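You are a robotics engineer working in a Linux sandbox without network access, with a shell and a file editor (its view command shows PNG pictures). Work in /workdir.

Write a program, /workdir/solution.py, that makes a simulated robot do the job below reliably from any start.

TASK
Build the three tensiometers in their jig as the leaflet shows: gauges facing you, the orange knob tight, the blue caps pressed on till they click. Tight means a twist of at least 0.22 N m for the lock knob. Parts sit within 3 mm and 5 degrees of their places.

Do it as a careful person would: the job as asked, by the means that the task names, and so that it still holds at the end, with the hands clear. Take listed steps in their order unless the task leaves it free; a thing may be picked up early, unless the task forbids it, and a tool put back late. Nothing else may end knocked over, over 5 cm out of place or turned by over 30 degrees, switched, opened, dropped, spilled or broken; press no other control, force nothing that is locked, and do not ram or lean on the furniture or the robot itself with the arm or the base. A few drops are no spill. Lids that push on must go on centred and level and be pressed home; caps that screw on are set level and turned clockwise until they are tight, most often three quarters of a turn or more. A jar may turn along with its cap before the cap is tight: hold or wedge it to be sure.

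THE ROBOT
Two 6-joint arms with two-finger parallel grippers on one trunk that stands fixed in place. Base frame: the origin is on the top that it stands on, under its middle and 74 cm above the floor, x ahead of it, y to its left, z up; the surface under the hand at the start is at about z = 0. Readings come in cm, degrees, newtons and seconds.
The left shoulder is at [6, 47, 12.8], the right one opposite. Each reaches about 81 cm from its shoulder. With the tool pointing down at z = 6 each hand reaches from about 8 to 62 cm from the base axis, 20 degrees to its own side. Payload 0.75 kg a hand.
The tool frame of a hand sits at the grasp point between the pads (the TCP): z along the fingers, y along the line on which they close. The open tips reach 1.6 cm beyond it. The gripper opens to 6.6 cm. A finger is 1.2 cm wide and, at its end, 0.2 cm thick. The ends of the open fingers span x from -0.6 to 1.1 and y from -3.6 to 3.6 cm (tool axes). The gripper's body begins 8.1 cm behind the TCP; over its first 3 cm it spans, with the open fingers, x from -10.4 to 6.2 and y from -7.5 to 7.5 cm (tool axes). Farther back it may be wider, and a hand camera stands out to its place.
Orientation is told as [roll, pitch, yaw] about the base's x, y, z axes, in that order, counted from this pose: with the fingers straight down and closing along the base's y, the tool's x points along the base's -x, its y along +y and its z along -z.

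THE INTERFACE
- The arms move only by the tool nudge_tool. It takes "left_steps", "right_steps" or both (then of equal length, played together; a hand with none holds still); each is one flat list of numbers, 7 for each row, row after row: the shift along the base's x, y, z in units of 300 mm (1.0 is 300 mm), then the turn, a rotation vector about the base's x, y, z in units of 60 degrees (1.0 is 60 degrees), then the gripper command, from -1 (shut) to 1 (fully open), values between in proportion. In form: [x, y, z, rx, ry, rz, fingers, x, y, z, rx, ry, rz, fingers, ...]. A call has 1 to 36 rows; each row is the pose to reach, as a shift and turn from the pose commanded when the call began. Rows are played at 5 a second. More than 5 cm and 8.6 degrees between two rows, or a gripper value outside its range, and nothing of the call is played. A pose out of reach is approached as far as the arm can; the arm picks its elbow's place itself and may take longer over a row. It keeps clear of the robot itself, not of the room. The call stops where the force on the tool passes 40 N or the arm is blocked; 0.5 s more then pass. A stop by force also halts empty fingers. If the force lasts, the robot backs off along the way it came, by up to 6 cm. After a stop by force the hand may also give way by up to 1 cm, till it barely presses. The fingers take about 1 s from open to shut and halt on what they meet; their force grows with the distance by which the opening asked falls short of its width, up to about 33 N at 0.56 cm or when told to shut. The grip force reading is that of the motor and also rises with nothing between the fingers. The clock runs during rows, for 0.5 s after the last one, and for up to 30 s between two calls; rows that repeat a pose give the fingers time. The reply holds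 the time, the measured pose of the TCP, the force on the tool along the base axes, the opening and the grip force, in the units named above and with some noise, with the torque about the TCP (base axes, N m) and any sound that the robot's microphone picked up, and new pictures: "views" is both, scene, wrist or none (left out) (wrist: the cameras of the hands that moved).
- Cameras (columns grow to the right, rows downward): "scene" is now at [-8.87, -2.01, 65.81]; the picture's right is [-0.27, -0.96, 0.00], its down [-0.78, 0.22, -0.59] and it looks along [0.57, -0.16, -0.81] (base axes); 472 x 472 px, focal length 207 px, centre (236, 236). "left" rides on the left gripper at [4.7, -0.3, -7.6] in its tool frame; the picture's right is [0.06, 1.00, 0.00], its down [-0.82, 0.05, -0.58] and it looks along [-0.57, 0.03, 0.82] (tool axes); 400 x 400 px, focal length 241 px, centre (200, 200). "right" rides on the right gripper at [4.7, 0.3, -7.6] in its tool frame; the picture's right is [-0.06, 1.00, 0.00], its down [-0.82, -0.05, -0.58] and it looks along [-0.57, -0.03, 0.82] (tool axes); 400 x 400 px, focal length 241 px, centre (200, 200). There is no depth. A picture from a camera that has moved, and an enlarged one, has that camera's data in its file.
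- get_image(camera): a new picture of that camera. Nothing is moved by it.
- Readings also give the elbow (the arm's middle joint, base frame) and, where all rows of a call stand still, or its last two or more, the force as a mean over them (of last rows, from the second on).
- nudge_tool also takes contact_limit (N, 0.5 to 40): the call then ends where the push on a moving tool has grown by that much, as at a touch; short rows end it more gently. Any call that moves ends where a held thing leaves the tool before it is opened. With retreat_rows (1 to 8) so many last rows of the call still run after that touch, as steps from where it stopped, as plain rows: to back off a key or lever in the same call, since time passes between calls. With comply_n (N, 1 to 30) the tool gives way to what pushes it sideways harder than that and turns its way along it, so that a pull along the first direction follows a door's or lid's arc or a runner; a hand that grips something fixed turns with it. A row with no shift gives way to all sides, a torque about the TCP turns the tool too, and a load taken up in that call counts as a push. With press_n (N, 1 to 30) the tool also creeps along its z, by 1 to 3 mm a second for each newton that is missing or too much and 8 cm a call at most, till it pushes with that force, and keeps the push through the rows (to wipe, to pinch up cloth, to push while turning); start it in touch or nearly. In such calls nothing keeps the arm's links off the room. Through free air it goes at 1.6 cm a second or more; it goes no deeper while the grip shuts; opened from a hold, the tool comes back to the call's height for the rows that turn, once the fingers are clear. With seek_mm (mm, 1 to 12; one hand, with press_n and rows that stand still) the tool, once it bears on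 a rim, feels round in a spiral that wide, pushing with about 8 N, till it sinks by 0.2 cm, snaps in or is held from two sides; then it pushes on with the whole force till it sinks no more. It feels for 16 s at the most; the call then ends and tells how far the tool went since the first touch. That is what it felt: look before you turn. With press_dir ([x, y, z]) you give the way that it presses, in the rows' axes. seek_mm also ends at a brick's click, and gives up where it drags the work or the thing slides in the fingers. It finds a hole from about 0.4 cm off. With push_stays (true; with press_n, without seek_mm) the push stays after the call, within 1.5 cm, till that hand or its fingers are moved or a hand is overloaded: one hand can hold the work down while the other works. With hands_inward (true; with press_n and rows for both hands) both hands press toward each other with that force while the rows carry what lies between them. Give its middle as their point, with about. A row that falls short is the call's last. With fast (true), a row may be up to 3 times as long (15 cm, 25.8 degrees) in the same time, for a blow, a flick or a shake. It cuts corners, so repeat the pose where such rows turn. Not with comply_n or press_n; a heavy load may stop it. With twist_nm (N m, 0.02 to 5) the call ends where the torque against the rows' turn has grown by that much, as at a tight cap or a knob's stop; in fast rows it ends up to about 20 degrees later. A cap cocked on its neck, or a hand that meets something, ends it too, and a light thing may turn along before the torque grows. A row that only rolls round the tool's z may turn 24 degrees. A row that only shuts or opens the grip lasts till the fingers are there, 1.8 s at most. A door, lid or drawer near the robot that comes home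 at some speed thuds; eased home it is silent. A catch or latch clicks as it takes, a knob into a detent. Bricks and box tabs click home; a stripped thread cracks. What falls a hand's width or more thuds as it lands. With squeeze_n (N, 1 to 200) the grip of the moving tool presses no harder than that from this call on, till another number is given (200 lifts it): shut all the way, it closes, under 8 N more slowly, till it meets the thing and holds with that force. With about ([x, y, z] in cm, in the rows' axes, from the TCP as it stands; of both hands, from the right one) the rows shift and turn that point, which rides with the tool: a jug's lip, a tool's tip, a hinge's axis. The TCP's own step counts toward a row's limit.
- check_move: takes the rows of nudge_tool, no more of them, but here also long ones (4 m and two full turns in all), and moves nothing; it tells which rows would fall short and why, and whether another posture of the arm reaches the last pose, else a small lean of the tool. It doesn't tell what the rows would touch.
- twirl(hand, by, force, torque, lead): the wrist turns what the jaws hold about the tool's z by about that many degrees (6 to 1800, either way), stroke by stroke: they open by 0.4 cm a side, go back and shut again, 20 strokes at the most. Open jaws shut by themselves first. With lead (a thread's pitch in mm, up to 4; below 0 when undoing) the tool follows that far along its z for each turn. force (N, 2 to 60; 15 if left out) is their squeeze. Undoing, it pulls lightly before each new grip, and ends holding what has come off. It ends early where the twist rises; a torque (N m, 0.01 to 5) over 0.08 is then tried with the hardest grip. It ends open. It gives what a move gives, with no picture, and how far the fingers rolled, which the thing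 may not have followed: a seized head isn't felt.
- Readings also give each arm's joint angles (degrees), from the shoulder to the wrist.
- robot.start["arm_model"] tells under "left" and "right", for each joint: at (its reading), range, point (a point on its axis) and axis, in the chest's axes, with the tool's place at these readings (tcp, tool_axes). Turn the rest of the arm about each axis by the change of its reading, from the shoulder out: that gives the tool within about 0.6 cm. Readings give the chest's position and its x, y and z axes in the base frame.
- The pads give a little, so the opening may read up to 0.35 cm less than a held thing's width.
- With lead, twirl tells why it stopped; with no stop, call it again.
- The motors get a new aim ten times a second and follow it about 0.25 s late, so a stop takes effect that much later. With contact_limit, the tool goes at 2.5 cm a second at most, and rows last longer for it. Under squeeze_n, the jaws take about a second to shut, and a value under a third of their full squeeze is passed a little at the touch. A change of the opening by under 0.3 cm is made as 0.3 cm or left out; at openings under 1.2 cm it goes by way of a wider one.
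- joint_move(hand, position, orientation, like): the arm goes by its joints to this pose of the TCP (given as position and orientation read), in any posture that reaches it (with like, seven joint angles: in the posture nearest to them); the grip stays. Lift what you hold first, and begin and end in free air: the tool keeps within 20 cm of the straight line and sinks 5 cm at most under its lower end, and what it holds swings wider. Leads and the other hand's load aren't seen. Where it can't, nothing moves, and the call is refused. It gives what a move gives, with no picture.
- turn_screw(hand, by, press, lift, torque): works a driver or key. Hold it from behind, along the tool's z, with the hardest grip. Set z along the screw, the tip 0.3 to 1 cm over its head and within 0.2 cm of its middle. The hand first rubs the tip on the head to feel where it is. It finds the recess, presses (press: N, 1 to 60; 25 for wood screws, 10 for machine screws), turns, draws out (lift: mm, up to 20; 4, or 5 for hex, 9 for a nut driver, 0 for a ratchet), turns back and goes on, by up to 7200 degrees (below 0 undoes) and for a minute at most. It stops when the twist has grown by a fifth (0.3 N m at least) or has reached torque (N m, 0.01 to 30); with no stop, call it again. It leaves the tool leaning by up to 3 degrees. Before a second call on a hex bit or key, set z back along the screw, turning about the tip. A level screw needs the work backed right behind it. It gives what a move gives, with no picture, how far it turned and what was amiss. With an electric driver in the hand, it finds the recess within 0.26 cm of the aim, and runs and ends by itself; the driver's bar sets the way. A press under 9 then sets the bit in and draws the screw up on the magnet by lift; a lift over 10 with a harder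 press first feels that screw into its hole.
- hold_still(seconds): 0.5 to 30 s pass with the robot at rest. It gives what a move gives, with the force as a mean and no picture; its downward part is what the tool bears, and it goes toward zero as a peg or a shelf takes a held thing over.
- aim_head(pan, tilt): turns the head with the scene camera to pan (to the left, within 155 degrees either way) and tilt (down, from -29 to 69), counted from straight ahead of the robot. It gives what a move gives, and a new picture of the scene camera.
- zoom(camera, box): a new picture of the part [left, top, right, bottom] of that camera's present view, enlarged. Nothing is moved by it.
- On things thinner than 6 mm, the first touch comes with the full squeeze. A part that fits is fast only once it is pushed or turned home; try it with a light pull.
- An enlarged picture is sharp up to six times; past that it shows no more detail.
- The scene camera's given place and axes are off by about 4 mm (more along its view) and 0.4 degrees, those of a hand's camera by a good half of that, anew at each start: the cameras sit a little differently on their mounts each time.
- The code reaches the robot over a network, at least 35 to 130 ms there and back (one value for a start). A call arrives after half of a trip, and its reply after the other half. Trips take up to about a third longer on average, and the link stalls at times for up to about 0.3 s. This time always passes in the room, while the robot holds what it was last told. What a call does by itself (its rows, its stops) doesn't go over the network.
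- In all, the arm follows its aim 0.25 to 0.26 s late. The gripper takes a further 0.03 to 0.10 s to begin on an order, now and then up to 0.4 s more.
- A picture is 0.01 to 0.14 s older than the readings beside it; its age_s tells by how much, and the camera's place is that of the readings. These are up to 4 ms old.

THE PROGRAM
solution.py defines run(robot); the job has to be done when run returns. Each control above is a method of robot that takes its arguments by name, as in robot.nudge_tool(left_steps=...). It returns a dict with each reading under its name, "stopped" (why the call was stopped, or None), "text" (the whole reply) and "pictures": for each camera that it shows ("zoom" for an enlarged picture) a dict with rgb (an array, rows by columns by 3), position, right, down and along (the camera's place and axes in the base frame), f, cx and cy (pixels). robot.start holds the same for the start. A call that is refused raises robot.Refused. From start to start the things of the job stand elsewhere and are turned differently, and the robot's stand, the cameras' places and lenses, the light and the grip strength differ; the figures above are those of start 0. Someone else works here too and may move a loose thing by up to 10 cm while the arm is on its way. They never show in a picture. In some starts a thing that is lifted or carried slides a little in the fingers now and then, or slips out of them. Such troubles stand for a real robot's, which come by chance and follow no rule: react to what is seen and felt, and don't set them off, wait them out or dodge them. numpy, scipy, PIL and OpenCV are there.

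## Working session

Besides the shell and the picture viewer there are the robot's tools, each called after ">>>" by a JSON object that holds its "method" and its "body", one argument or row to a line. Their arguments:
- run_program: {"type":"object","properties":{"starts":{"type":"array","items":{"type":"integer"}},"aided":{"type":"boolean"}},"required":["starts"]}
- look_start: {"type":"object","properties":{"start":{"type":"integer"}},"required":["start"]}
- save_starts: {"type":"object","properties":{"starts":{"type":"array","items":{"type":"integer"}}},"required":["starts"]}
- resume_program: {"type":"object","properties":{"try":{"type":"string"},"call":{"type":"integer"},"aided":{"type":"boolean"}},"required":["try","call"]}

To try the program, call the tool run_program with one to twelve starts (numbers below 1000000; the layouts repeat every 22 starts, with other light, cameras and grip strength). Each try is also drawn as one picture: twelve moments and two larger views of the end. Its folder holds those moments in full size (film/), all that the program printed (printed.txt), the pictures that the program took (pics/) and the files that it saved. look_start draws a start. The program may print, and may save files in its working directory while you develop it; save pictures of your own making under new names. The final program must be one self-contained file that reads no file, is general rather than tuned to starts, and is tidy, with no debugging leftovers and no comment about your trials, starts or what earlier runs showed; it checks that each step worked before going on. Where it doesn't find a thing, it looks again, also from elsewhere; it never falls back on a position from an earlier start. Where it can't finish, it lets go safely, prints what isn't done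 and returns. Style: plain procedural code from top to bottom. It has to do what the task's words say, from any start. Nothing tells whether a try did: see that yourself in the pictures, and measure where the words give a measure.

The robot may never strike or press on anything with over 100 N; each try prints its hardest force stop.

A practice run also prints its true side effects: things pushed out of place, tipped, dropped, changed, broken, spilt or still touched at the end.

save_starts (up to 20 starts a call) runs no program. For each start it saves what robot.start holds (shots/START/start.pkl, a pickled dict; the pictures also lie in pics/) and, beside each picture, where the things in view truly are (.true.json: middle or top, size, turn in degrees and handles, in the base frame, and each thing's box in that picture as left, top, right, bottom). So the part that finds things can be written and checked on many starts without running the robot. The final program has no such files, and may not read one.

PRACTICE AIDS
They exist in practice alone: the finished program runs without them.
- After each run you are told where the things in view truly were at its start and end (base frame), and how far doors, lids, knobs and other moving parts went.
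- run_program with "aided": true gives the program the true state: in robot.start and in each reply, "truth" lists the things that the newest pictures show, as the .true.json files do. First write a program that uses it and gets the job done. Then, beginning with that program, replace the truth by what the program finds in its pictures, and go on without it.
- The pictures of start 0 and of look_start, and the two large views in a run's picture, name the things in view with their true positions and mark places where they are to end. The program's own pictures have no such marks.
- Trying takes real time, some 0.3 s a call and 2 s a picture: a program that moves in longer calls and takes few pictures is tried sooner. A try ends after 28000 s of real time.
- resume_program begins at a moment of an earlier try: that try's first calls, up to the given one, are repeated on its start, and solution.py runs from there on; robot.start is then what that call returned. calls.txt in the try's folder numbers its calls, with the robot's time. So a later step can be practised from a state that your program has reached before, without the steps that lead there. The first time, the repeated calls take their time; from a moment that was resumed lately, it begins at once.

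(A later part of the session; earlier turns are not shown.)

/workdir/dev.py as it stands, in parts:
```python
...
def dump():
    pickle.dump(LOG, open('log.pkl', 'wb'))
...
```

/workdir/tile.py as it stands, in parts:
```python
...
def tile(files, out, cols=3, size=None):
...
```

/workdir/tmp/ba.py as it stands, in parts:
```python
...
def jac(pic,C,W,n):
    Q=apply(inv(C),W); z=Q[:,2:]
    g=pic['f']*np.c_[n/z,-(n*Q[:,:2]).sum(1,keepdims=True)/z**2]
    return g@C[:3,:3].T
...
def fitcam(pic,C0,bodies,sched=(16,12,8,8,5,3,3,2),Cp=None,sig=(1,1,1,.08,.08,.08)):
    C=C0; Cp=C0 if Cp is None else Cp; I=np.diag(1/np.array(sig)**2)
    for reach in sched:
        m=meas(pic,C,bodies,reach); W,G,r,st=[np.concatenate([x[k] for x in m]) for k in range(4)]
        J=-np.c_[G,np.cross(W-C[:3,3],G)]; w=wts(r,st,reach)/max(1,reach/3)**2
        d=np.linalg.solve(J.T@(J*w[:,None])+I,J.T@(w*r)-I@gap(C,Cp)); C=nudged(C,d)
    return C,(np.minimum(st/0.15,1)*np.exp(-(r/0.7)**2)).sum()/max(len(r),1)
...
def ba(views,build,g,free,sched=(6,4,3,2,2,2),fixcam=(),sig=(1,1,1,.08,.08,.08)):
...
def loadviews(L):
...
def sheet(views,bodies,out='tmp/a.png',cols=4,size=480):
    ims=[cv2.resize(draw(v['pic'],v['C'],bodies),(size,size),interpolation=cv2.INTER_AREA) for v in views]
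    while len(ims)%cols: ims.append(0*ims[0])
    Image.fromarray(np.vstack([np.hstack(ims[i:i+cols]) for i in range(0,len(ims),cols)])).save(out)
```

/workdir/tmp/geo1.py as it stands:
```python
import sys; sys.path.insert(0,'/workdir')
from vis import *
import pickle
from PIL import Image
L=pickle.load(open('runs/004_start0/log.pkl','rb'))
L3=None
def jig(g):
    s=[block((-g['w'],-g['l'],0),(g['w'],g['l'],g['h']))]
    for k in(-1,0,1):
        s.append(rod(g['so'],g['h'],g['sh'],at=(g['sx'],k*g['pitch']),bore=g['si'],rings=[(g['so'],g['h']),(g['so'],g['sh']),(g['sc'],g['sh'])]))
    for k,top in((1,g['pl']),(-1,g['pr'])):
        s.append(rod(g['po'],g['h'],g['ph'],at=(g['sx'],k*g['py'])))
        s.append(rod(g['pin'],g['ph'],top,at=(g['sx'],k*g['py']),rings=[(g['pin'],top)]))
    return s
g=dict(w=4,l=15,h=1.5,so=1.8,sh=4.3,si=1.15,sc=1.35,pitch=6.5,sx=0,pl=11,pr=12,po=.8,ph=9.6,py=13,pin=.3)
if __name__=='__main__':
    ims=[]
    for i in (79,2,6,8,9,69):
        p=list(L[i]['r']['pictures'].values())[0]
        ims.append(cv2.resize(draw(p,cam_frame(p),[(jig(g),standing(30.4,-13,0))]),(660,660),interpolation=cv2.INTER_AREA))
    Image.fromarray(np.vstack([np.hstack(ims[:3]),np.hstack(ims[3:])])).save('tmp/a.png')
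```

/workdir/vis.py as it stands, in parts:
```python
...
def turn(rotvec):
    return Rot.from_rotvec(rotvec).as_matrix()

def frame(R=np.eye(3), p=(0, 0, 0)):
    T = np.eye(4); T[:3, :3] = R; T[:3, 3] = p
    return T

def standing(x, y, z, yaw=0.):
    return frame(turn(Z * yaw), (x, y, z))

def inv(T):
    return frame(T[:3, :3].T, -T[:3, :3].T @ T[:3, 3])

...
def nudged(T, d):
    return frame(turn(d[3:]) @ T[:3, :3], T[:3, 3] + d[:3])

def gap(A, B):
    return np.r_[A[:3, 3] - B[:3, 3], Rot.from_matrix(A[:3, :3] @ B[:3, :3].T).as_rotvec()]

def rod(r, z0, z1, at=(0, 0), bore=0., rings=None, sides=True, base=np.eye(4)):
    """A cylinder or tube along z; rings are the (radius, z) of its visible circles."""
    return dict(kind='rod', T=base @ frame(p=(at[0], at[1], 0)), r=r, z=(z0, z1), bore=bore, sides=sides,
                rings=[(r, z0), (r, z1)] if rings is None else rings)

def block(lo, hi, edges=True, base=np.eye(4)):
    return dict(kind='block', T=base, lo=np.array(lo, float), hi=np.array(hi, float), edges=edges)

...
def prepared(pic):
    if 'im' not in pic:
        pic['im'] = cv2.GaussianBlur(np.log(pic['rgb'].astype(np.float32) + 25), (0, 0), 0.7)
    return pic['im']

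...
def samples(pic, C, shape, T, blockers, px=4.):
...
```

View /workdir/tmp/a.png

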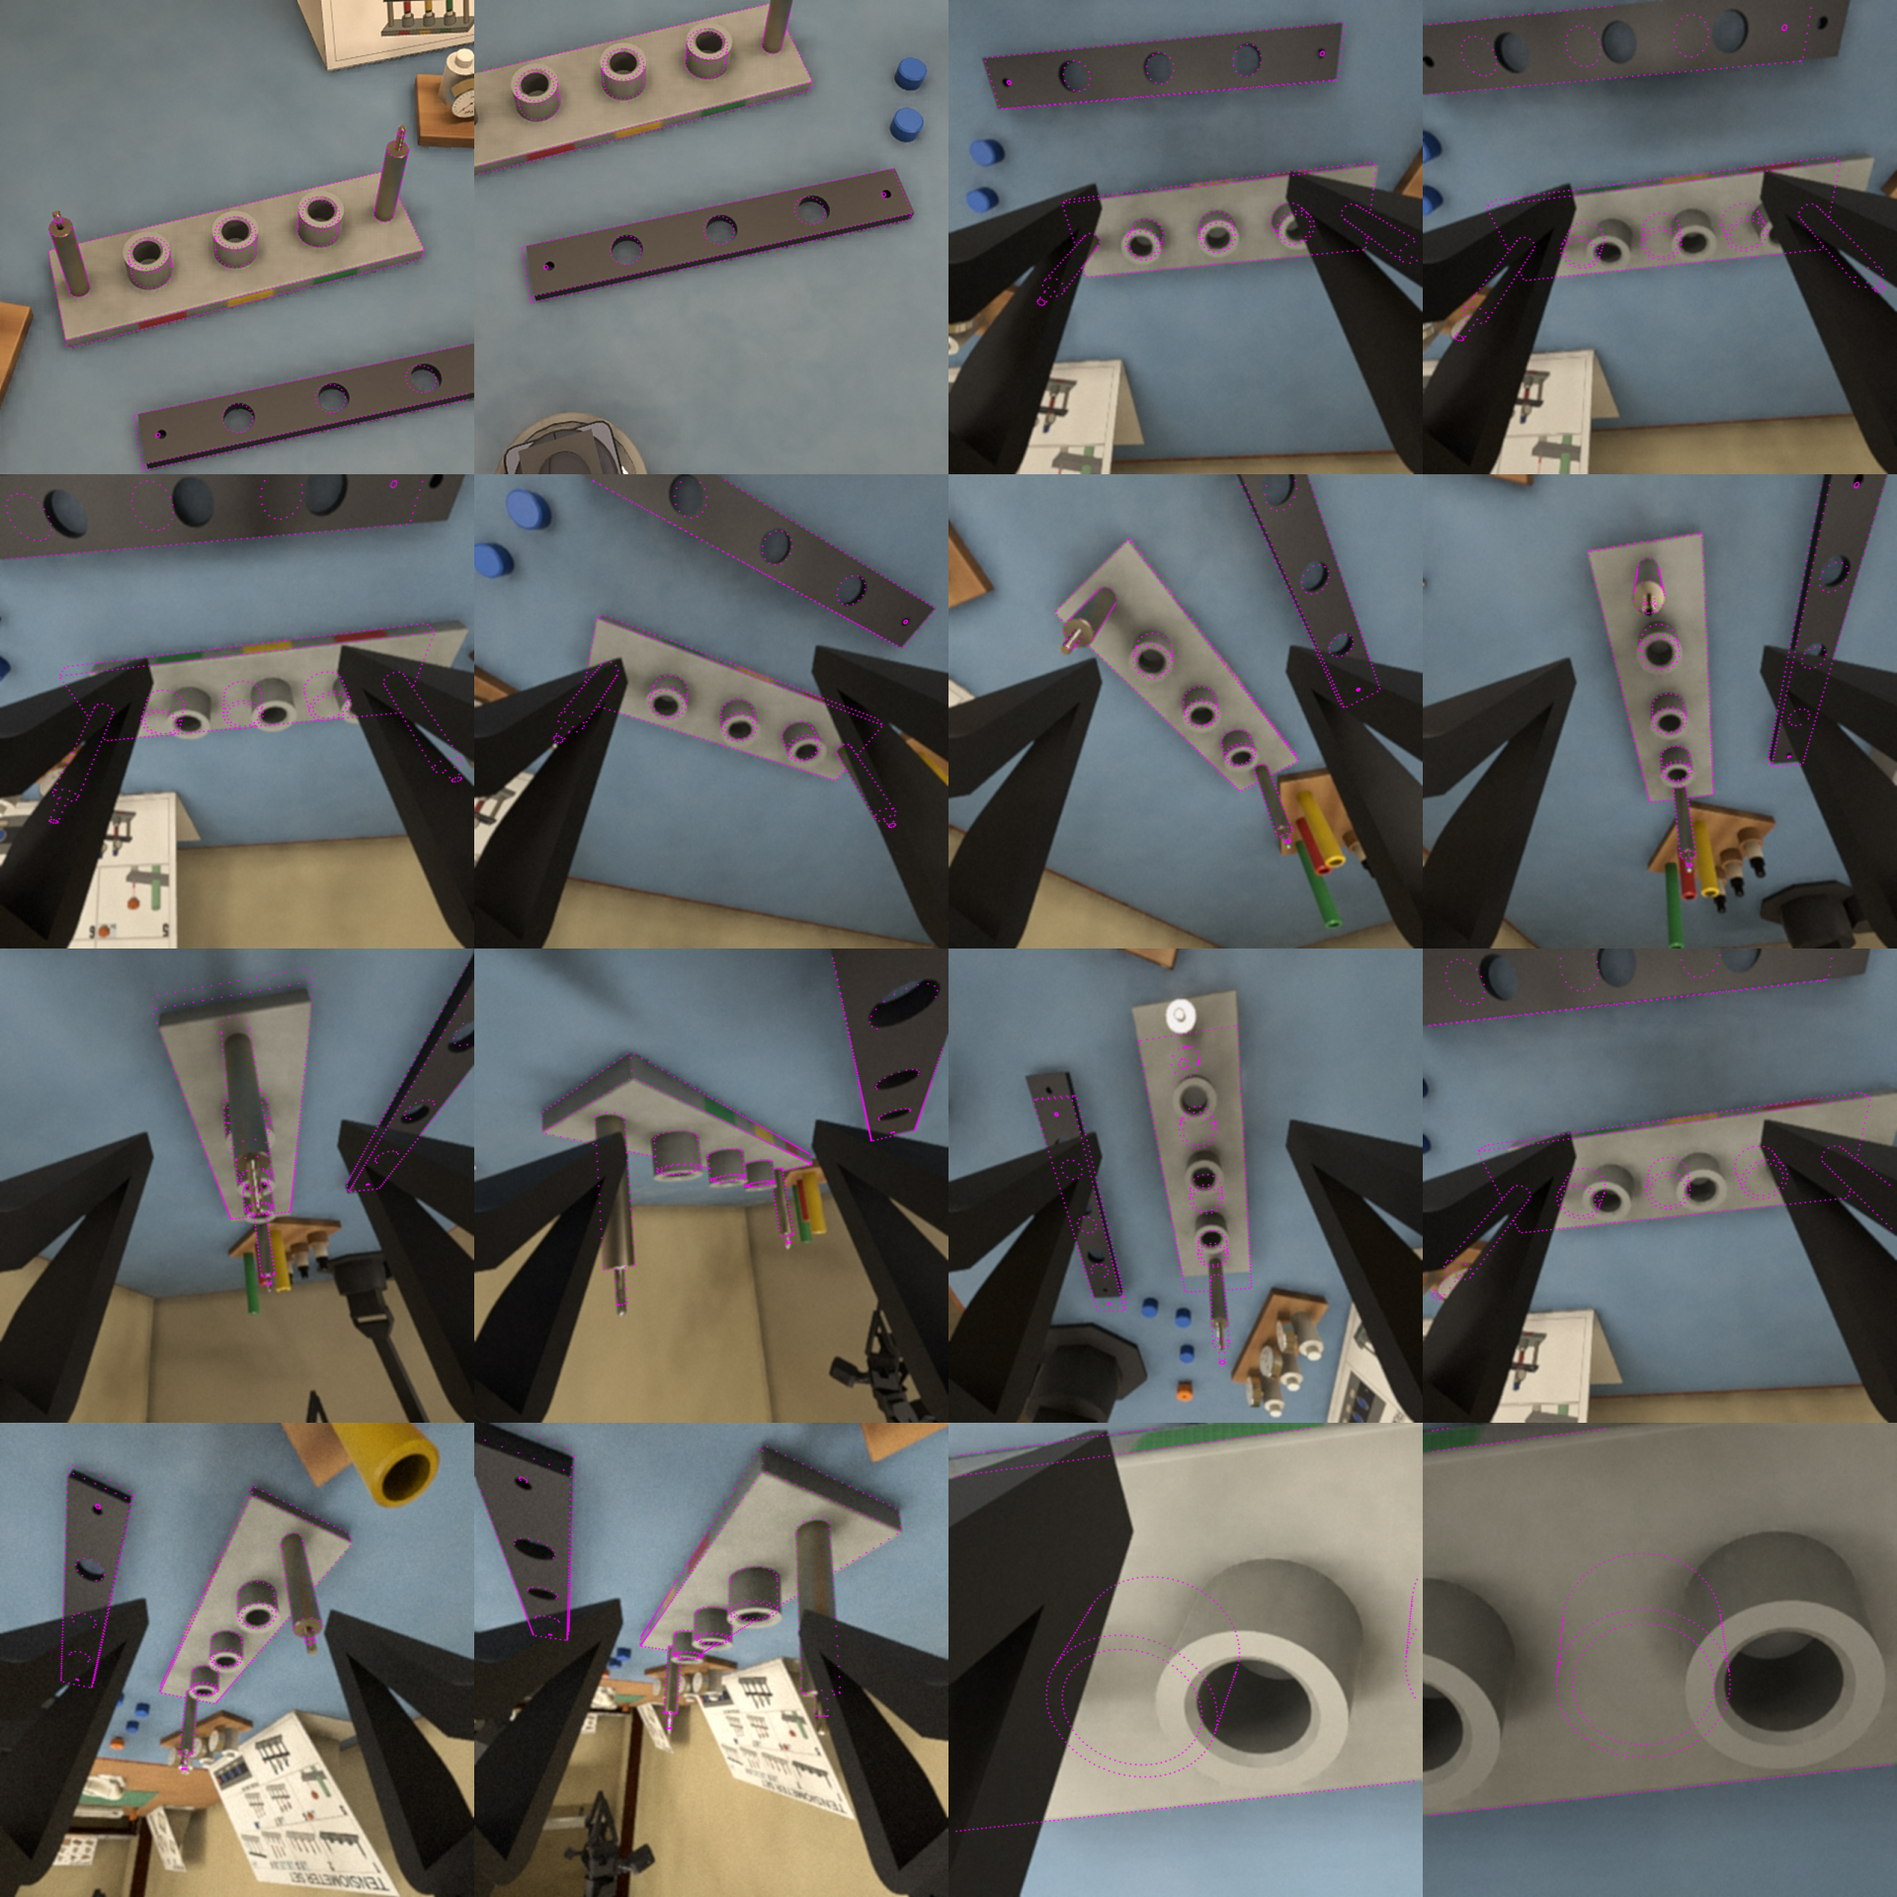

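```bash
cd /workdir; cat >> tmp/ba.py <<'EOF'
def edge_maps(pic,blur):
    key='maps%g'%blur
    if key not in pic:
        im=prepared(pic); gx=cv2.Sobel(im,cv2.CV_32F,1,0)/8; gy=cv2.Sobel(im,cv2.CV_32F,0,1)/8
        maps=[]
        for a in np.arange(12)*np.pi/12:
            along=np.linalg.norm(gx*np.cos(a)+gy*np.sin(a),axis=2); across=np.linalg.norm(gy*np.cos(a)-gx*np.sin(a),axis=2)
            m=np.clip((along-1.5*across-0.01)/0.05,0,1).astype('f4')
            if 'mask' in pic: m[pic['mask']]=0.1
            maps.append(cv2.GaussianBlur(m,(0,0),blur))
        pic[key]=np.array(maps)
    return pic[key]
def coarse(pic,C0,bodies,sig=(.6,.6,.4,.04,.04,.05),seed=0):
    rng=np.random.default_rng(seed); bl=[(s,T,-0.02) for s,T in bodies]
    S=[samples(pic,C0,s,T,bl,8) for s,T in bodies]
    W,uv,n=[np.concatenate([x[k][x[3]] for x in S]) for k in range(3)]
    J=[]
    for e in np.eye(2):
        G=jac(pic,C0,W,np.tile(e,(len(W),1))); J.append(-np.c_[G,np.cross(W-C0[:3,3],G)])
    b=np.round(np.arctan2(n[:,1],n[:,0])/np.pi*12).astype(int)%12
    cell=np.unique(np.c_[b//2],axis=0,return_inverse=True,return_counts=True); w=1/np.sqrt(cell[2][cell[1].ravel()]+10.)
    def score(D,blur):
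        M=edge_maps(pic,blur); N=M.shape[1]-1
        u=np.clip(uv[:,0]+D@J[0].T+.5,0,N).astype(int); v=np.clip(uv[:,1]+D@J[1].T+.5,0,N).astype(int)
        return M[b,v,u]@w/w.sum()
    sig=np.array(sig); D=rng.normal(size=(4000,6))*sig*1.3
    A=(J[0].T@J[0]+J[1].T@J[1])/len(W)
    for blur,keep in((4,60),(3,30),(2,15),(1.2,6)):
        s=score(D,blur); top=D[np.argsort(-s)[:keep]]
        Lc=np.linalg.cholesky(np.linalg.inv(A/blur**2+np.diag(4/sig**2)))
        D=np.vstack([top,top[rng.integers(0,keep,2000)]+rng.normal(size=(2000,6))@Lc.T*.7])
    best=max((fitcam(pic,nudged(C0,d),bodies,sched=(5,3,3,2),Cp=C0) for d in top[:3]),key=lambda x:x[1])
    return best
EOF
sed -i 's/^g.update(.*/g.update(w=4.5,l=15.5,h=1.4,pitch=7.3,py=13.5,ph=10.4,pl=11.5,pr=12.5,x=30.4,y=-12.4,yaw=0,bx=15.5,by=-15.7,byaw=np.radians(-3.3),bl=15,bw=2,bh=1.2,br=1.25,bp=.4,sh=4,so=1.7,po=.85)/; s/^ba(sv,build.*/ba(sv,build,g,["x","y","yaw"],sched=(6,4,3))/' tmp/geo2.py
sed -i "s/^print(\[round.*/ba(sv+views+[V[18,'zoom'],V[19,'zoom']],build,g,free,sched=(3,2,2,2)); print([float(round(v['score'],2)) for v in sv+views])/" tmp/geo2.py
time python3 tmp/geo2.py
```

```text
{'x': (30.259, 0.014), 'y': (-12.382, 0.031), 'yaw': (-0.003, 0.001)}
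2 0.42 [-0.02 -0.42 -0.18 -0.92  1.21 -4.19]
3 0.33 [ 0.05 -0.3  -0.33 -0.49  1.22 -4.53]
4 0.34 [ 0.69 -0.17  0.11 -0.29  2.7  -4.77]
5 0.37 [ 0.58 -0.67 -0.    0.15  2.63 -4.51]
6 0.43 [-0.18 -0.67 -0.2  -0.12  1.31 -4.28]
7 0.42 [-0.45 -0.66 -0.09 -0.09  0.81 -4.56]
8 0.44 [-0.33 -0.47 -0.04  0.45  2.59 -4.16]
9 0.46 [-0.26 -0.47 -0.29  0.72  2.55 -4.16]
10 0.47 [ 0.29 -0.1  -0.07  2.34  4.66 -2.93]
11 0.49 [ 0.22 -0.21 -0.03  1.79  5.05 -3.34]
12 0.38 [ 0.23 -0.61 -0.41 -0.27  1.24 -4.28]
13 0.38 [-0.26 -0.61 -0.45 -0.39  0.34 -4.32]
14 0.42 [ 0.04 -0.59 -0.22 -0.28  0.8  -4.72]
15 0.45 [-0.17 -0.74  0.04  0.14  1.12 -4.32]
16 0.4 [-0.38 -0.46 -0.52 -0.44  0.09 -4.5 ]
69 0.49 [-0.86 -0.31 -0.25 -0.58 -1.34  0.75]
71 0.43 [-0.76 -0.31 -0.16 -0.33 -0.45  0.35]
73 0.46 [-0.75 -0.33 -0.58 -1.2  -0.8  -0.14]
75 0.45 [-0.58 -0.19  0.17  0.77 -0.94  1.02]
{'x': (30.517, 0.014), 'y': (-12.084, 0.033), 'yaw': (-0.0, 0.002), 'w': (4.499, 0.005), 'l': (15.513, 0.012), 'h': (1.393, 0.009), 'pitch': (7.471, 0.007), 'py': (13.55, 0.01), 'sh': (4.143, 0.011), 'ph': (10.404, 0.018), 'br': (1.176, 0.005), 'so': (1.768, 0.004), 'sc': (1.217, 0.004), 'sx': (-0.021, 0.006), 'pl': (11.763, 0.028), 'pr': (12.737, 0.022), 'po': (0.858, 0.003), 'pin': (0.27, 0.007), 'bp': (0.261, 0.008), 'byaw': (-0.058, 0.002)}
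{'x': (30.501, 0.014), 'y': (-12.049, 0.033), 'yaw': (0.0, 0.002), 'w': (4.487, 0.005), 'l': (15.507, 0.011), 'h': (1.404, 0.008), 'pitch': (7.496, 0.007), 'py': (13.543, 0.009), 'sh': (4.188, 0.011), 'ph': (10.372, 0.017), 'br': (1.173, 0.004), 'so': (1.805, 0.003), 'sc': (1.164, 0.004), 'sx': (0.008, 0.005), 'pl': (11.767, 0.028), 'pr': (12.767, 0.022), 'po': (0.857, 0.003), 'pin': (0.269, 0.007), 'bp': (0.265, 0.008), 'byaw': (-0.058, 0.002)}
[0.24, 0.26, 0.62, 0.61, 0.57, 0.63, 0.59, 0.57, 0.53, 0.54, 0.57, 0.58, 0.57, 0.64, 0.58, 0.61, 0.51, 0.58, 0.5, 0.57, 0.56]
real	0m24.628s
user	0m43.435s
sys	0m0.919s
```

```bash
cd /workdir; cat > tmp/geo3.py <<'EOF'
from ba import *
L=pickle.load(open('runs/004_start0/log.pkl','rb')); V=loadviews(L)
g,old=pickle.load(open('tmp/geo2.pkl','rb'))
g.update(si=1.16,sc=1.36,sd=.2,bp=.38,br=1.25,bpy=13.5,x=30.5,y=-12.05)
def jig(g):
    s=[block((-g['w'],-g['l'],0),(g['w'],g['l'],g['h']))]
    for k in(-1,0,1):
        s.append(rod(g['so'],g['h'],g['sh'],at=(0,k*g['pitch']),bore=g['sc']+.03,rings=[(g['so'],g['h']),(g['so'],g['sh']),(g['sc'],g['sh']),(g['si'],g['sh']-g['sd'])]))
    for k,top in((1,g['pl']),(-1,g['pr'])):
        s.append(rod(g['po'],g['h'],g['ph'],at=(0,k*g['py'])))
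        s.append(rod(g['pin'],g['ph'],top,at=(0,k*g['py']),rings=[(g['pin']*.8,top)]))
    return s
def bar(g):
    s=[block((-g['bw'],-g['bl'],0),(g['bw'],g['bl'],g['bh']))]
    for y,r in [(-g['bpy'],g['bp']),(-g['pitch'],g['br']),(0,g['br']),(g['pitch'],g['br']),(g['bpy'],g['bp'])]:
        s.append(rod(r,g['bh'],g['bh'],at=(0,y),rings=[(r,g['bh'])],sides=False))
    return s
build=lambda g:[(jig(g),standing(g['x'],g['y'],0,g['yaw'])),(bar(g),standing(g['bx'],g['by'],0,g['byaw']))]
if __name__=='__main__':
    views=[]
    for n,cam,C,C0,s in old: V[n,cam]['C']=C; views.append(V[n,cam])
    zs=[]
    for z,n,c in[(18,16,'right'),(19,16,'right'),(20,16,'right'),(70,69,'left'),(72,71,'left'),(74,73,'left'),(76,75,'left')]:
        v=V[z,'zoom']; v['C']=v['C0']=V[n,c]['C']; v['sig']=(.05,.05,.05,.003,.003,.003); zs.append(v)
    sv=[V[79,'zoom'],V[80,'zoom']]
    for v in sv:
        v['C'],s=coarse(v['pic'],v['C0'],build(g),sig=(.3,.3,.3,.006,.006,.006)); v['sig']=(.4,.4,.4,.01,.01,.01)
    free=['x','y','yaw','w','l','h','pitch','py','sh','ph','br','so','sc','si','sd','pl','pr','po','pin','bp','byaw','bpy','bw']
    ba(sv+views+zs,build,g,free,sched=(3,3,2,2,2,2,2,2))
    print([float(round(v['score'],2)) for v in sv+views+zs])
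    for v in sv+views: print(v['n'],np.round(gap(v['C'],v['C0'])*[1,1,1,57.3,57.3,57.3],2))
    sheet(sv+zs[:2]+zs[3:5]+[views[8],views[13],views[0]],build(g),cols=3,size=640)
    pickle.dump((g,[(v['n'],v['cam'],v['C'],v['C0'],v['score']) for v in views]),open('tmp/geo3.pkl','wb'))
EOF
export OMP_NUM_THREADS=1 OPENBLAS_NUM_THREADS=1; time python3 tmp/geo3.py
```

```text
{'x': (30.532, 0.009), 'y': (-12.044, 0.013), 'yaw': (0.0, 0.001), 'w': (4.489, 0.003), 'l': (15.502, 0.01), 'h': (1.422, 0.007), 'pitch': (7.513, 0.005), 'py': (13.539, 0.008), 'sh': (4.293, 0.007), 'ph': (10.419, 0.011), 'br': (1.178, 0.004), 'so': (1.836, 0.002), 'sc': (1.148, 0.003), 'si': (1.128, 0.003), 'sd': (0.05, 0.007), 'pl': (11.804, 0.017), 'pr': (12.898, 0.016), 'po': (0.866, 0.002), 'pin': (0.273, 0.005), 'bp': (0.287, 0.007), 'byaw': (-0.058, 0.001), 'bpy': (13.519, 0.013), 'bw': (2.001, 0.002)}
[0.71, 0.73, 0.63, 0.61, 0.57, 0.63, 0.6, 0.58, 0.56, 0.55, 0.57, 0.56, 0.57, 0.63, 0.6, 0.61, 0.53, 0.55, 0.5, 0.55, 0.56, 0.28, 0.26, 0.35, 0.51, 0.34, 0.41, 0.54]
79 [-0.66  0.32  0.22  0.49 -0.1   0.13]
80 [-0.73  0.52  0.03  0.33 -0.21  0.06]
2 [ 0.08 -0.22  0.19 -0.96  1.27 -4.21]
3 [ 0.18 -0.17  0.07 -0.51  1.45 -4.51]
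4 [ 0.27 -0.22  0.07  0.16  1.52 -4.67]
5 [ 0.17 -0.23  0.19 -0.53  1.62 -4.49]
6 [ 0.11 -0.28  0.16 -0.37  1.69 -4.43]
7 [ 0.01 -0.26  0.18 -0.36  1.26 -4.5 ]
8 [ 0.11 -0.21  0.14  0.4   2.97 -3.96]
9 [ 0.17 -0.17  0.15  0.45  3.4  -4.09]
10 [ 0.17 -0.04  0.12  2.12  3.96 -3.04]
11 [ 0.06 -0.15  0.08  1.62  4.13 -3.42]
12 [ 0.23 -0.2   0.02 -0.53  1.28 -4.3 ]
13 [ 0.29 -0.22  0.09 -0.48  1.34 -4.3 ]
14 [ 0.35 -0.34  0.04 -0.22  1.34 -4.18]
15 [ 0.36 -0.34  0.09 -0.03  1.85 -4.06]
16 [ 0.09 -0.21  0.1  -0.5   1.2  -4.52]
69 [-0.52 -0.02  0.2  -0.24 -0.59  1.03]
71 [-0.55  0.12  0.08 -0.39  0.06  0.5 ]
73 [-0.6   0.01  0.02 -0.98  0.18  0.19]
75 [-0.35  0.28  0.18  0.43 -0.58  1.23]
real	0m17.362s
user	0m16.996s
sys	0m0.204s
```

View /workdir/tmp/a.png

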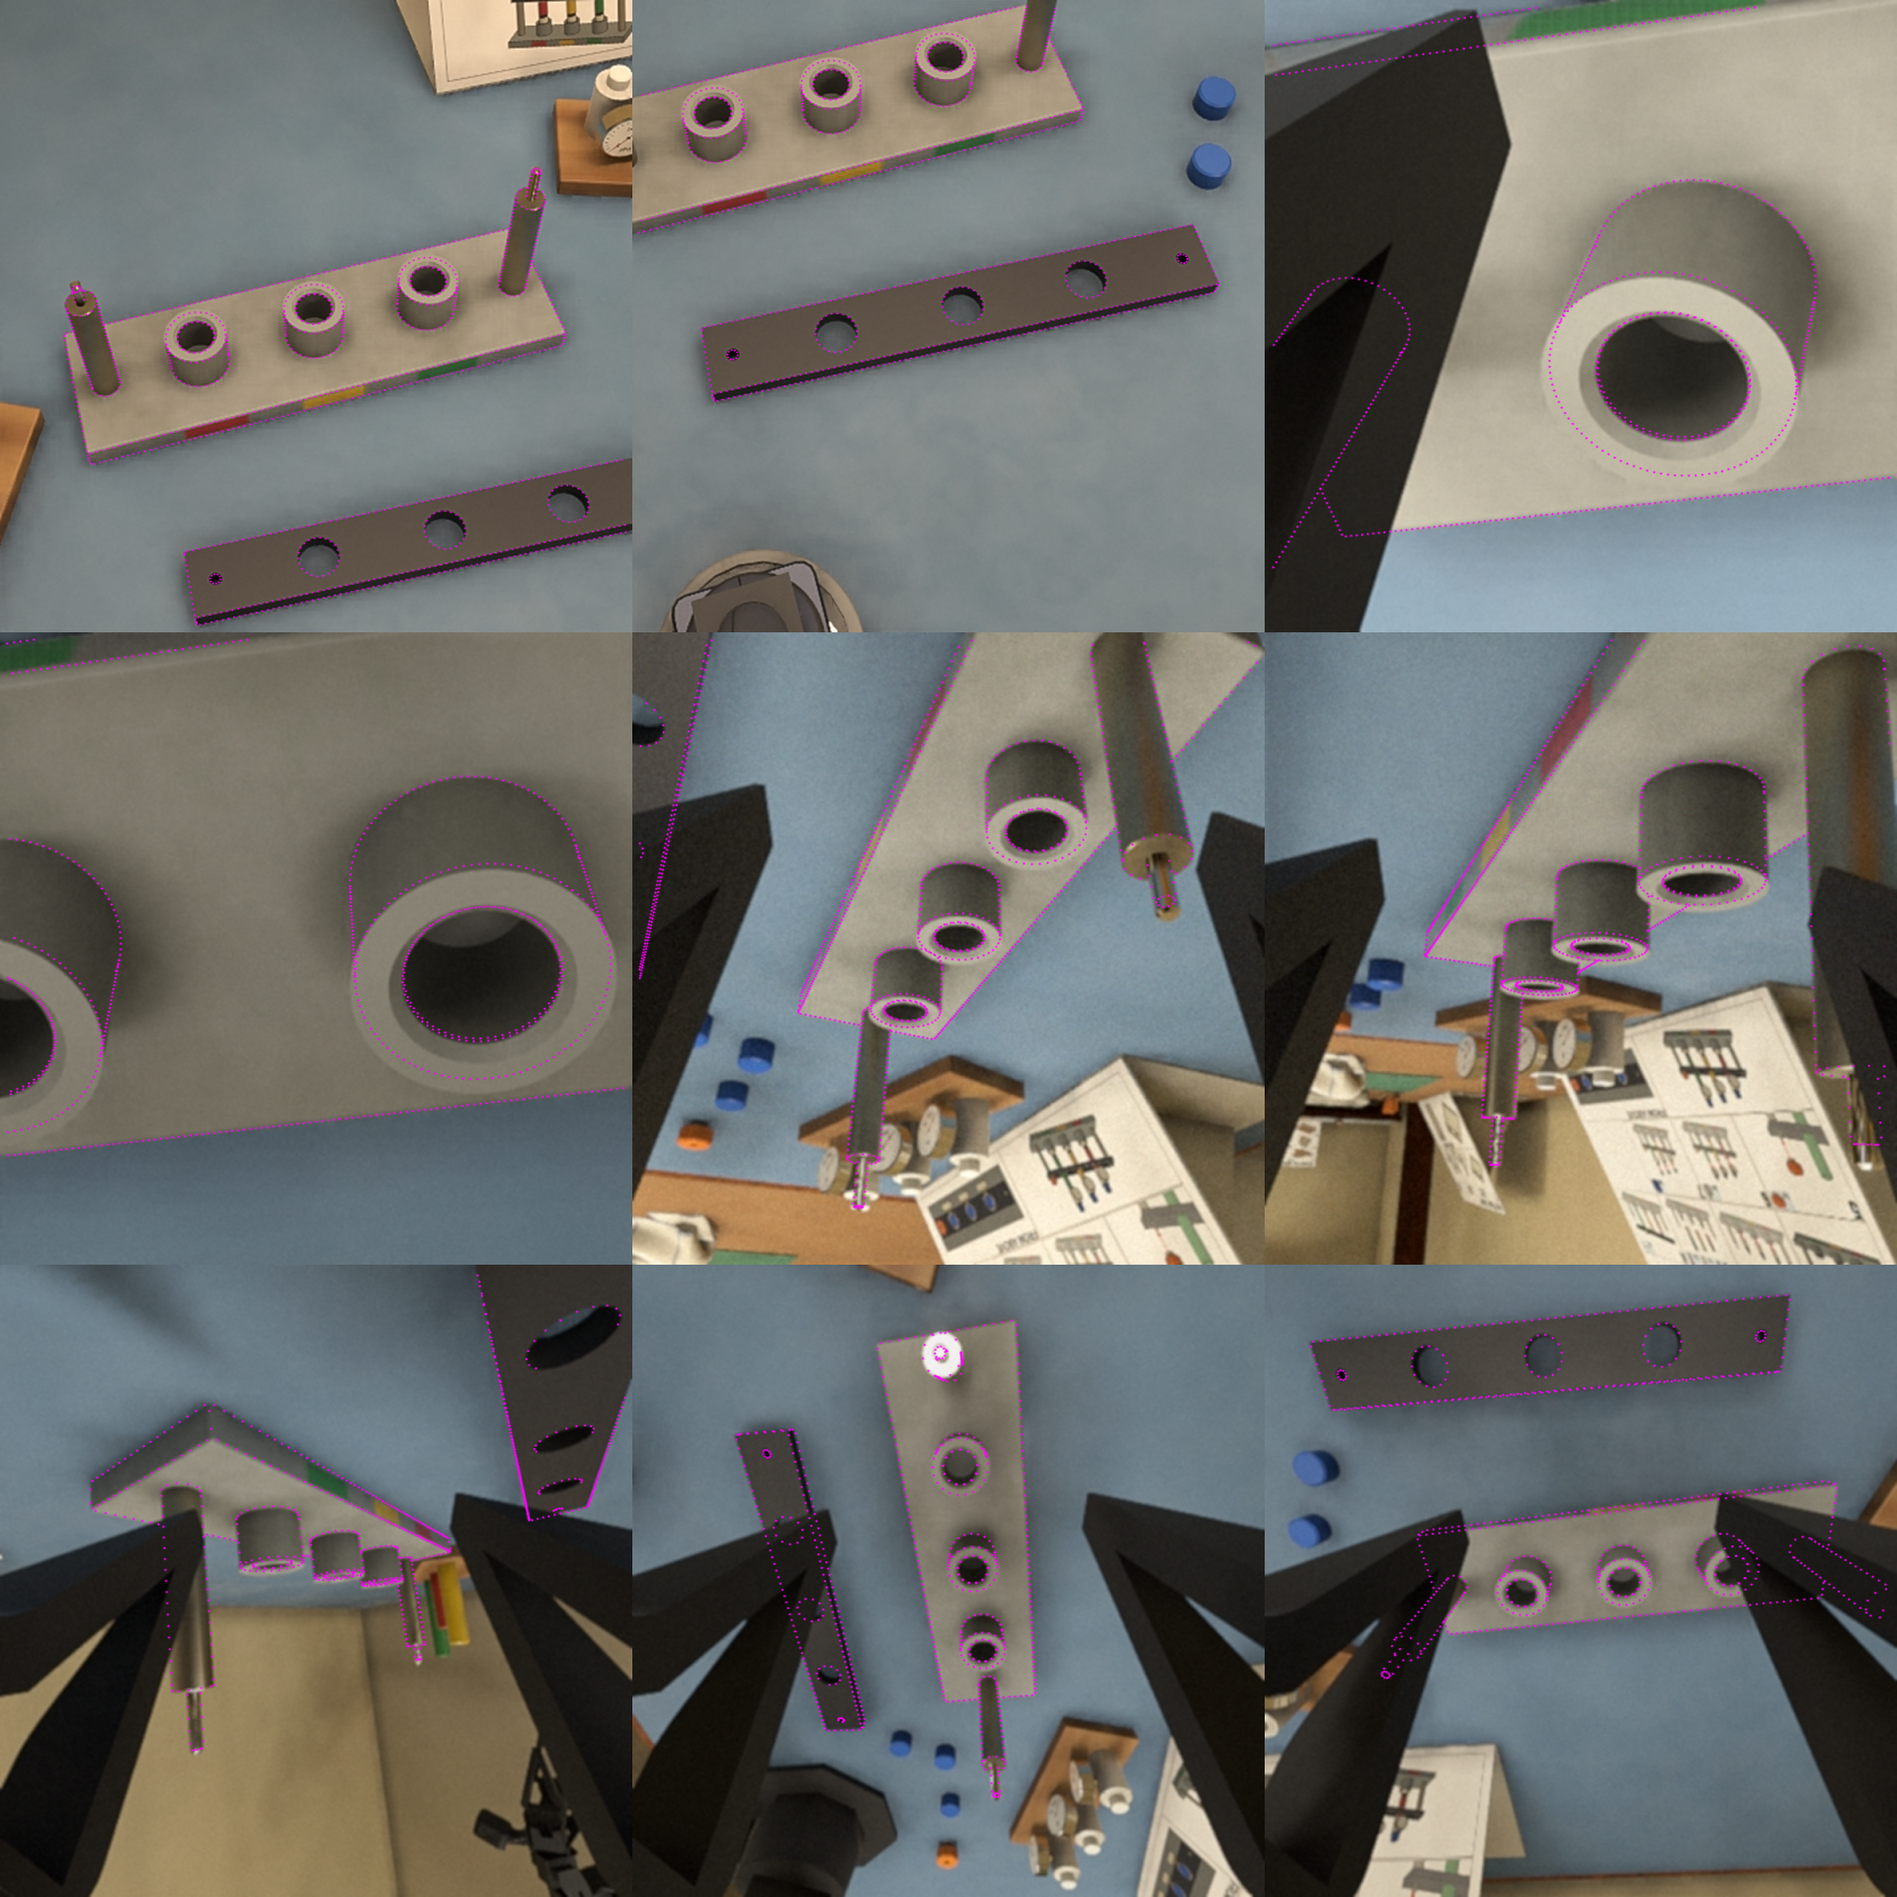

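```bash
cd /workdir; cat > tmp/geo4.py <<'EOF'
from ba import *
from geo3 import jig,bar
L=pickle.load(open('runs/004_start0/log.pkl','rb')); V=loadviews(L)
g,old=pickle.load(open('tmp/geo3.pkl','rb'))
g.update(sh=4.4,sc=1.38,so=1.85,si=1.13,sd=.2,pl=12)
g.update(sx=27.4,sy=17.5,syaw=np.radians(-27),row=4.2,sp=6.2,cr=1.75,ci=1.2,ch=3.6,t1=5.8,t2=6.9,tr=1.1,tsr=.73,tc=.12,shi=.76,shc=.15)
def board(g):
    s=[block((-7.5,-9.5,0),(7.5,9.5,1.6))]
    for k,l in((1,11.5),(0,7.5),(-1,9.5)):
        a=(-g['row'],k*g['sp'])
        s.append(rod(g['cr'],1.6,g['ch'],at=a,rings=[(g['cr'],1.6),(g['cr'],g['ch']),(g['ci'],g['ch'])]))
        s.append(rod(g['tr'],g['ch'],g['t2'],at=a,rings=[(g['tr'],g['t1']),(g['tr'],g['t2'])]))
        s.append(rod(g['tsr'],g['t2'],8.1-g['tc'],at=a,rings=[(g['tsr']-g['tc'],8.1),(g['tsr'],8.1-g['tc'])]))
        s.append(rod(1.1,1.6,1.6+l-g['shc'],at=(g['row'],k*g['sp']),rings=[(1.1,1.6+g['shc']),(1.1,1.6+l-g['shc']),(1.1-g['shc'],1.6+l),(g['shi'],1.6+l)]))
    return s
g.update(gx=38.1,gy=-43.2,gyaw=np.radians(-20),hx=1.1,hr=1.4,hz=6.0,nr=.75,dz=4.6,dr=2,d0=2.2,d1=3.6,y0=-6,y1=-29,y2=-14,hp=7)
def head(g,base):
    dial=base@frame(turn([0,-np.pi/2,0]),(0,0,g['dz']))
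    return [rod(g['hr'],1.6,g['hz'],base=base),rod(g['nr'],g['hz'],7.1,base=base),rod(g['dr'],g['d0'],g['d1'],base=dial)]
def gboard(g):
    s=[block((-4,-10.5,0),(4,10.5,1.6))]
    for k in range(3): s+=head(g,standing(g['hx'],(1-k)*g['hp'],0,np.radians(g['y%d'%k])-g['gyaw']))
    return s
if __name__=='__main__':
    err={'left':np.r_[-.5,0,.15,np.radians([-.3,-.5,.8])],'right':np.r_[.15,-.22,.12,np.radians([-.5,1.4,-4.4])]}
    build=lambda g:[(board(g),standing(g['sx'],g['sy'],0,g['syaw']))]
    vs=[]
    for n in (63,65,67):
        v=V[n,'left']; v['C'],s=coarse(v['pic'],nudged(v['C0'],err['left']),build(g),sig=(.3,.3,.3,.02,.02,.02)); z=V[n+1,'zoom']; z['C']=z['C0']=v['C']; vs.append(z); print(s)
    z=V[81,'zoom']; z['C'],s=coarse(z['pic'],z['C0'],build(g),sig=(.3,.3,.3,.006,.006,.006)); vs.append(z)
    ba(vs,build,g,['row','sp','cr','ci','ch','t1','t2','tr','tsr','shi'],sched=(6,5,4,3,3,2,2,2))
    sheet(vs,build(g),'tmp/a.png',2,800)
    build=lambda g:[(gboard(g),standing(g['gx'],g['gy'],0,g['gyaw']))]
    vs=[]
    for n in (52,54,56):
        v=V[n,'right']; v['C'],s=coarse(v['pic'],nudged(v['C0'],err['right']),build(g),sig=(.3,.3,.3,.02,.02,.02)); z=V[n+1,'zoom']; z['C']=z['C0']=v['C']; vs+=[v,z]; print(s)
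    ba(vs,build,g,['hx','hr','hz','nr','dz','dr','d0','d1','y0','y1','y2','hp'],sched=(10,8,8,6,6,5,4,3,3,2,2,2))
    sheet(vs,build(g),'tmp/b.png',3,640)
    pickle.dump(g,open('tmp/geo4.pkl','wb'))
EOF
export OMP_NUM_THREADS=1 OPENBLAS_NUM_THREADS=1; time python3 tmp/geo4.py
```

```text
0.42944129664065467
0.4534454976704597
0.4343757229622493
{'row': (4.226, 0.003), 'sp': (6.252, 0.003), 'cr': (1.803, 0.003), 'ci': (1.272, 0.005), 'ch': (3.58, 0.008), 't1': (5.859, 0.011), 't2': (6.58, 0.011), 'tr': (1.082, 0.003), 'tsr': (0.72, 0.004), 'shi': (0.751, 0.007)}
0.36841334723011115
0.3952710454085346
0.3423562969789489
{'hx': (1.239, 0.007), 'hr': (1.521, 0.002), 'hz': (6.1, 0.006), 'nr': (0.799, 0.003), 'dz': (4.394, 0.007), 'dr': (1.894, 0.004), 'd0': (2.129, 0.005), 'd1': (3.55, 0.006), 'y0': (-6.214, 0.119), 'y1': (-29.604, 0.106), 'y2': (-13.433, 0.119), 'hp': (7.056, 0.006)}
real	0m11.112s
user	0m10.705s
sys	0m0.379s
```

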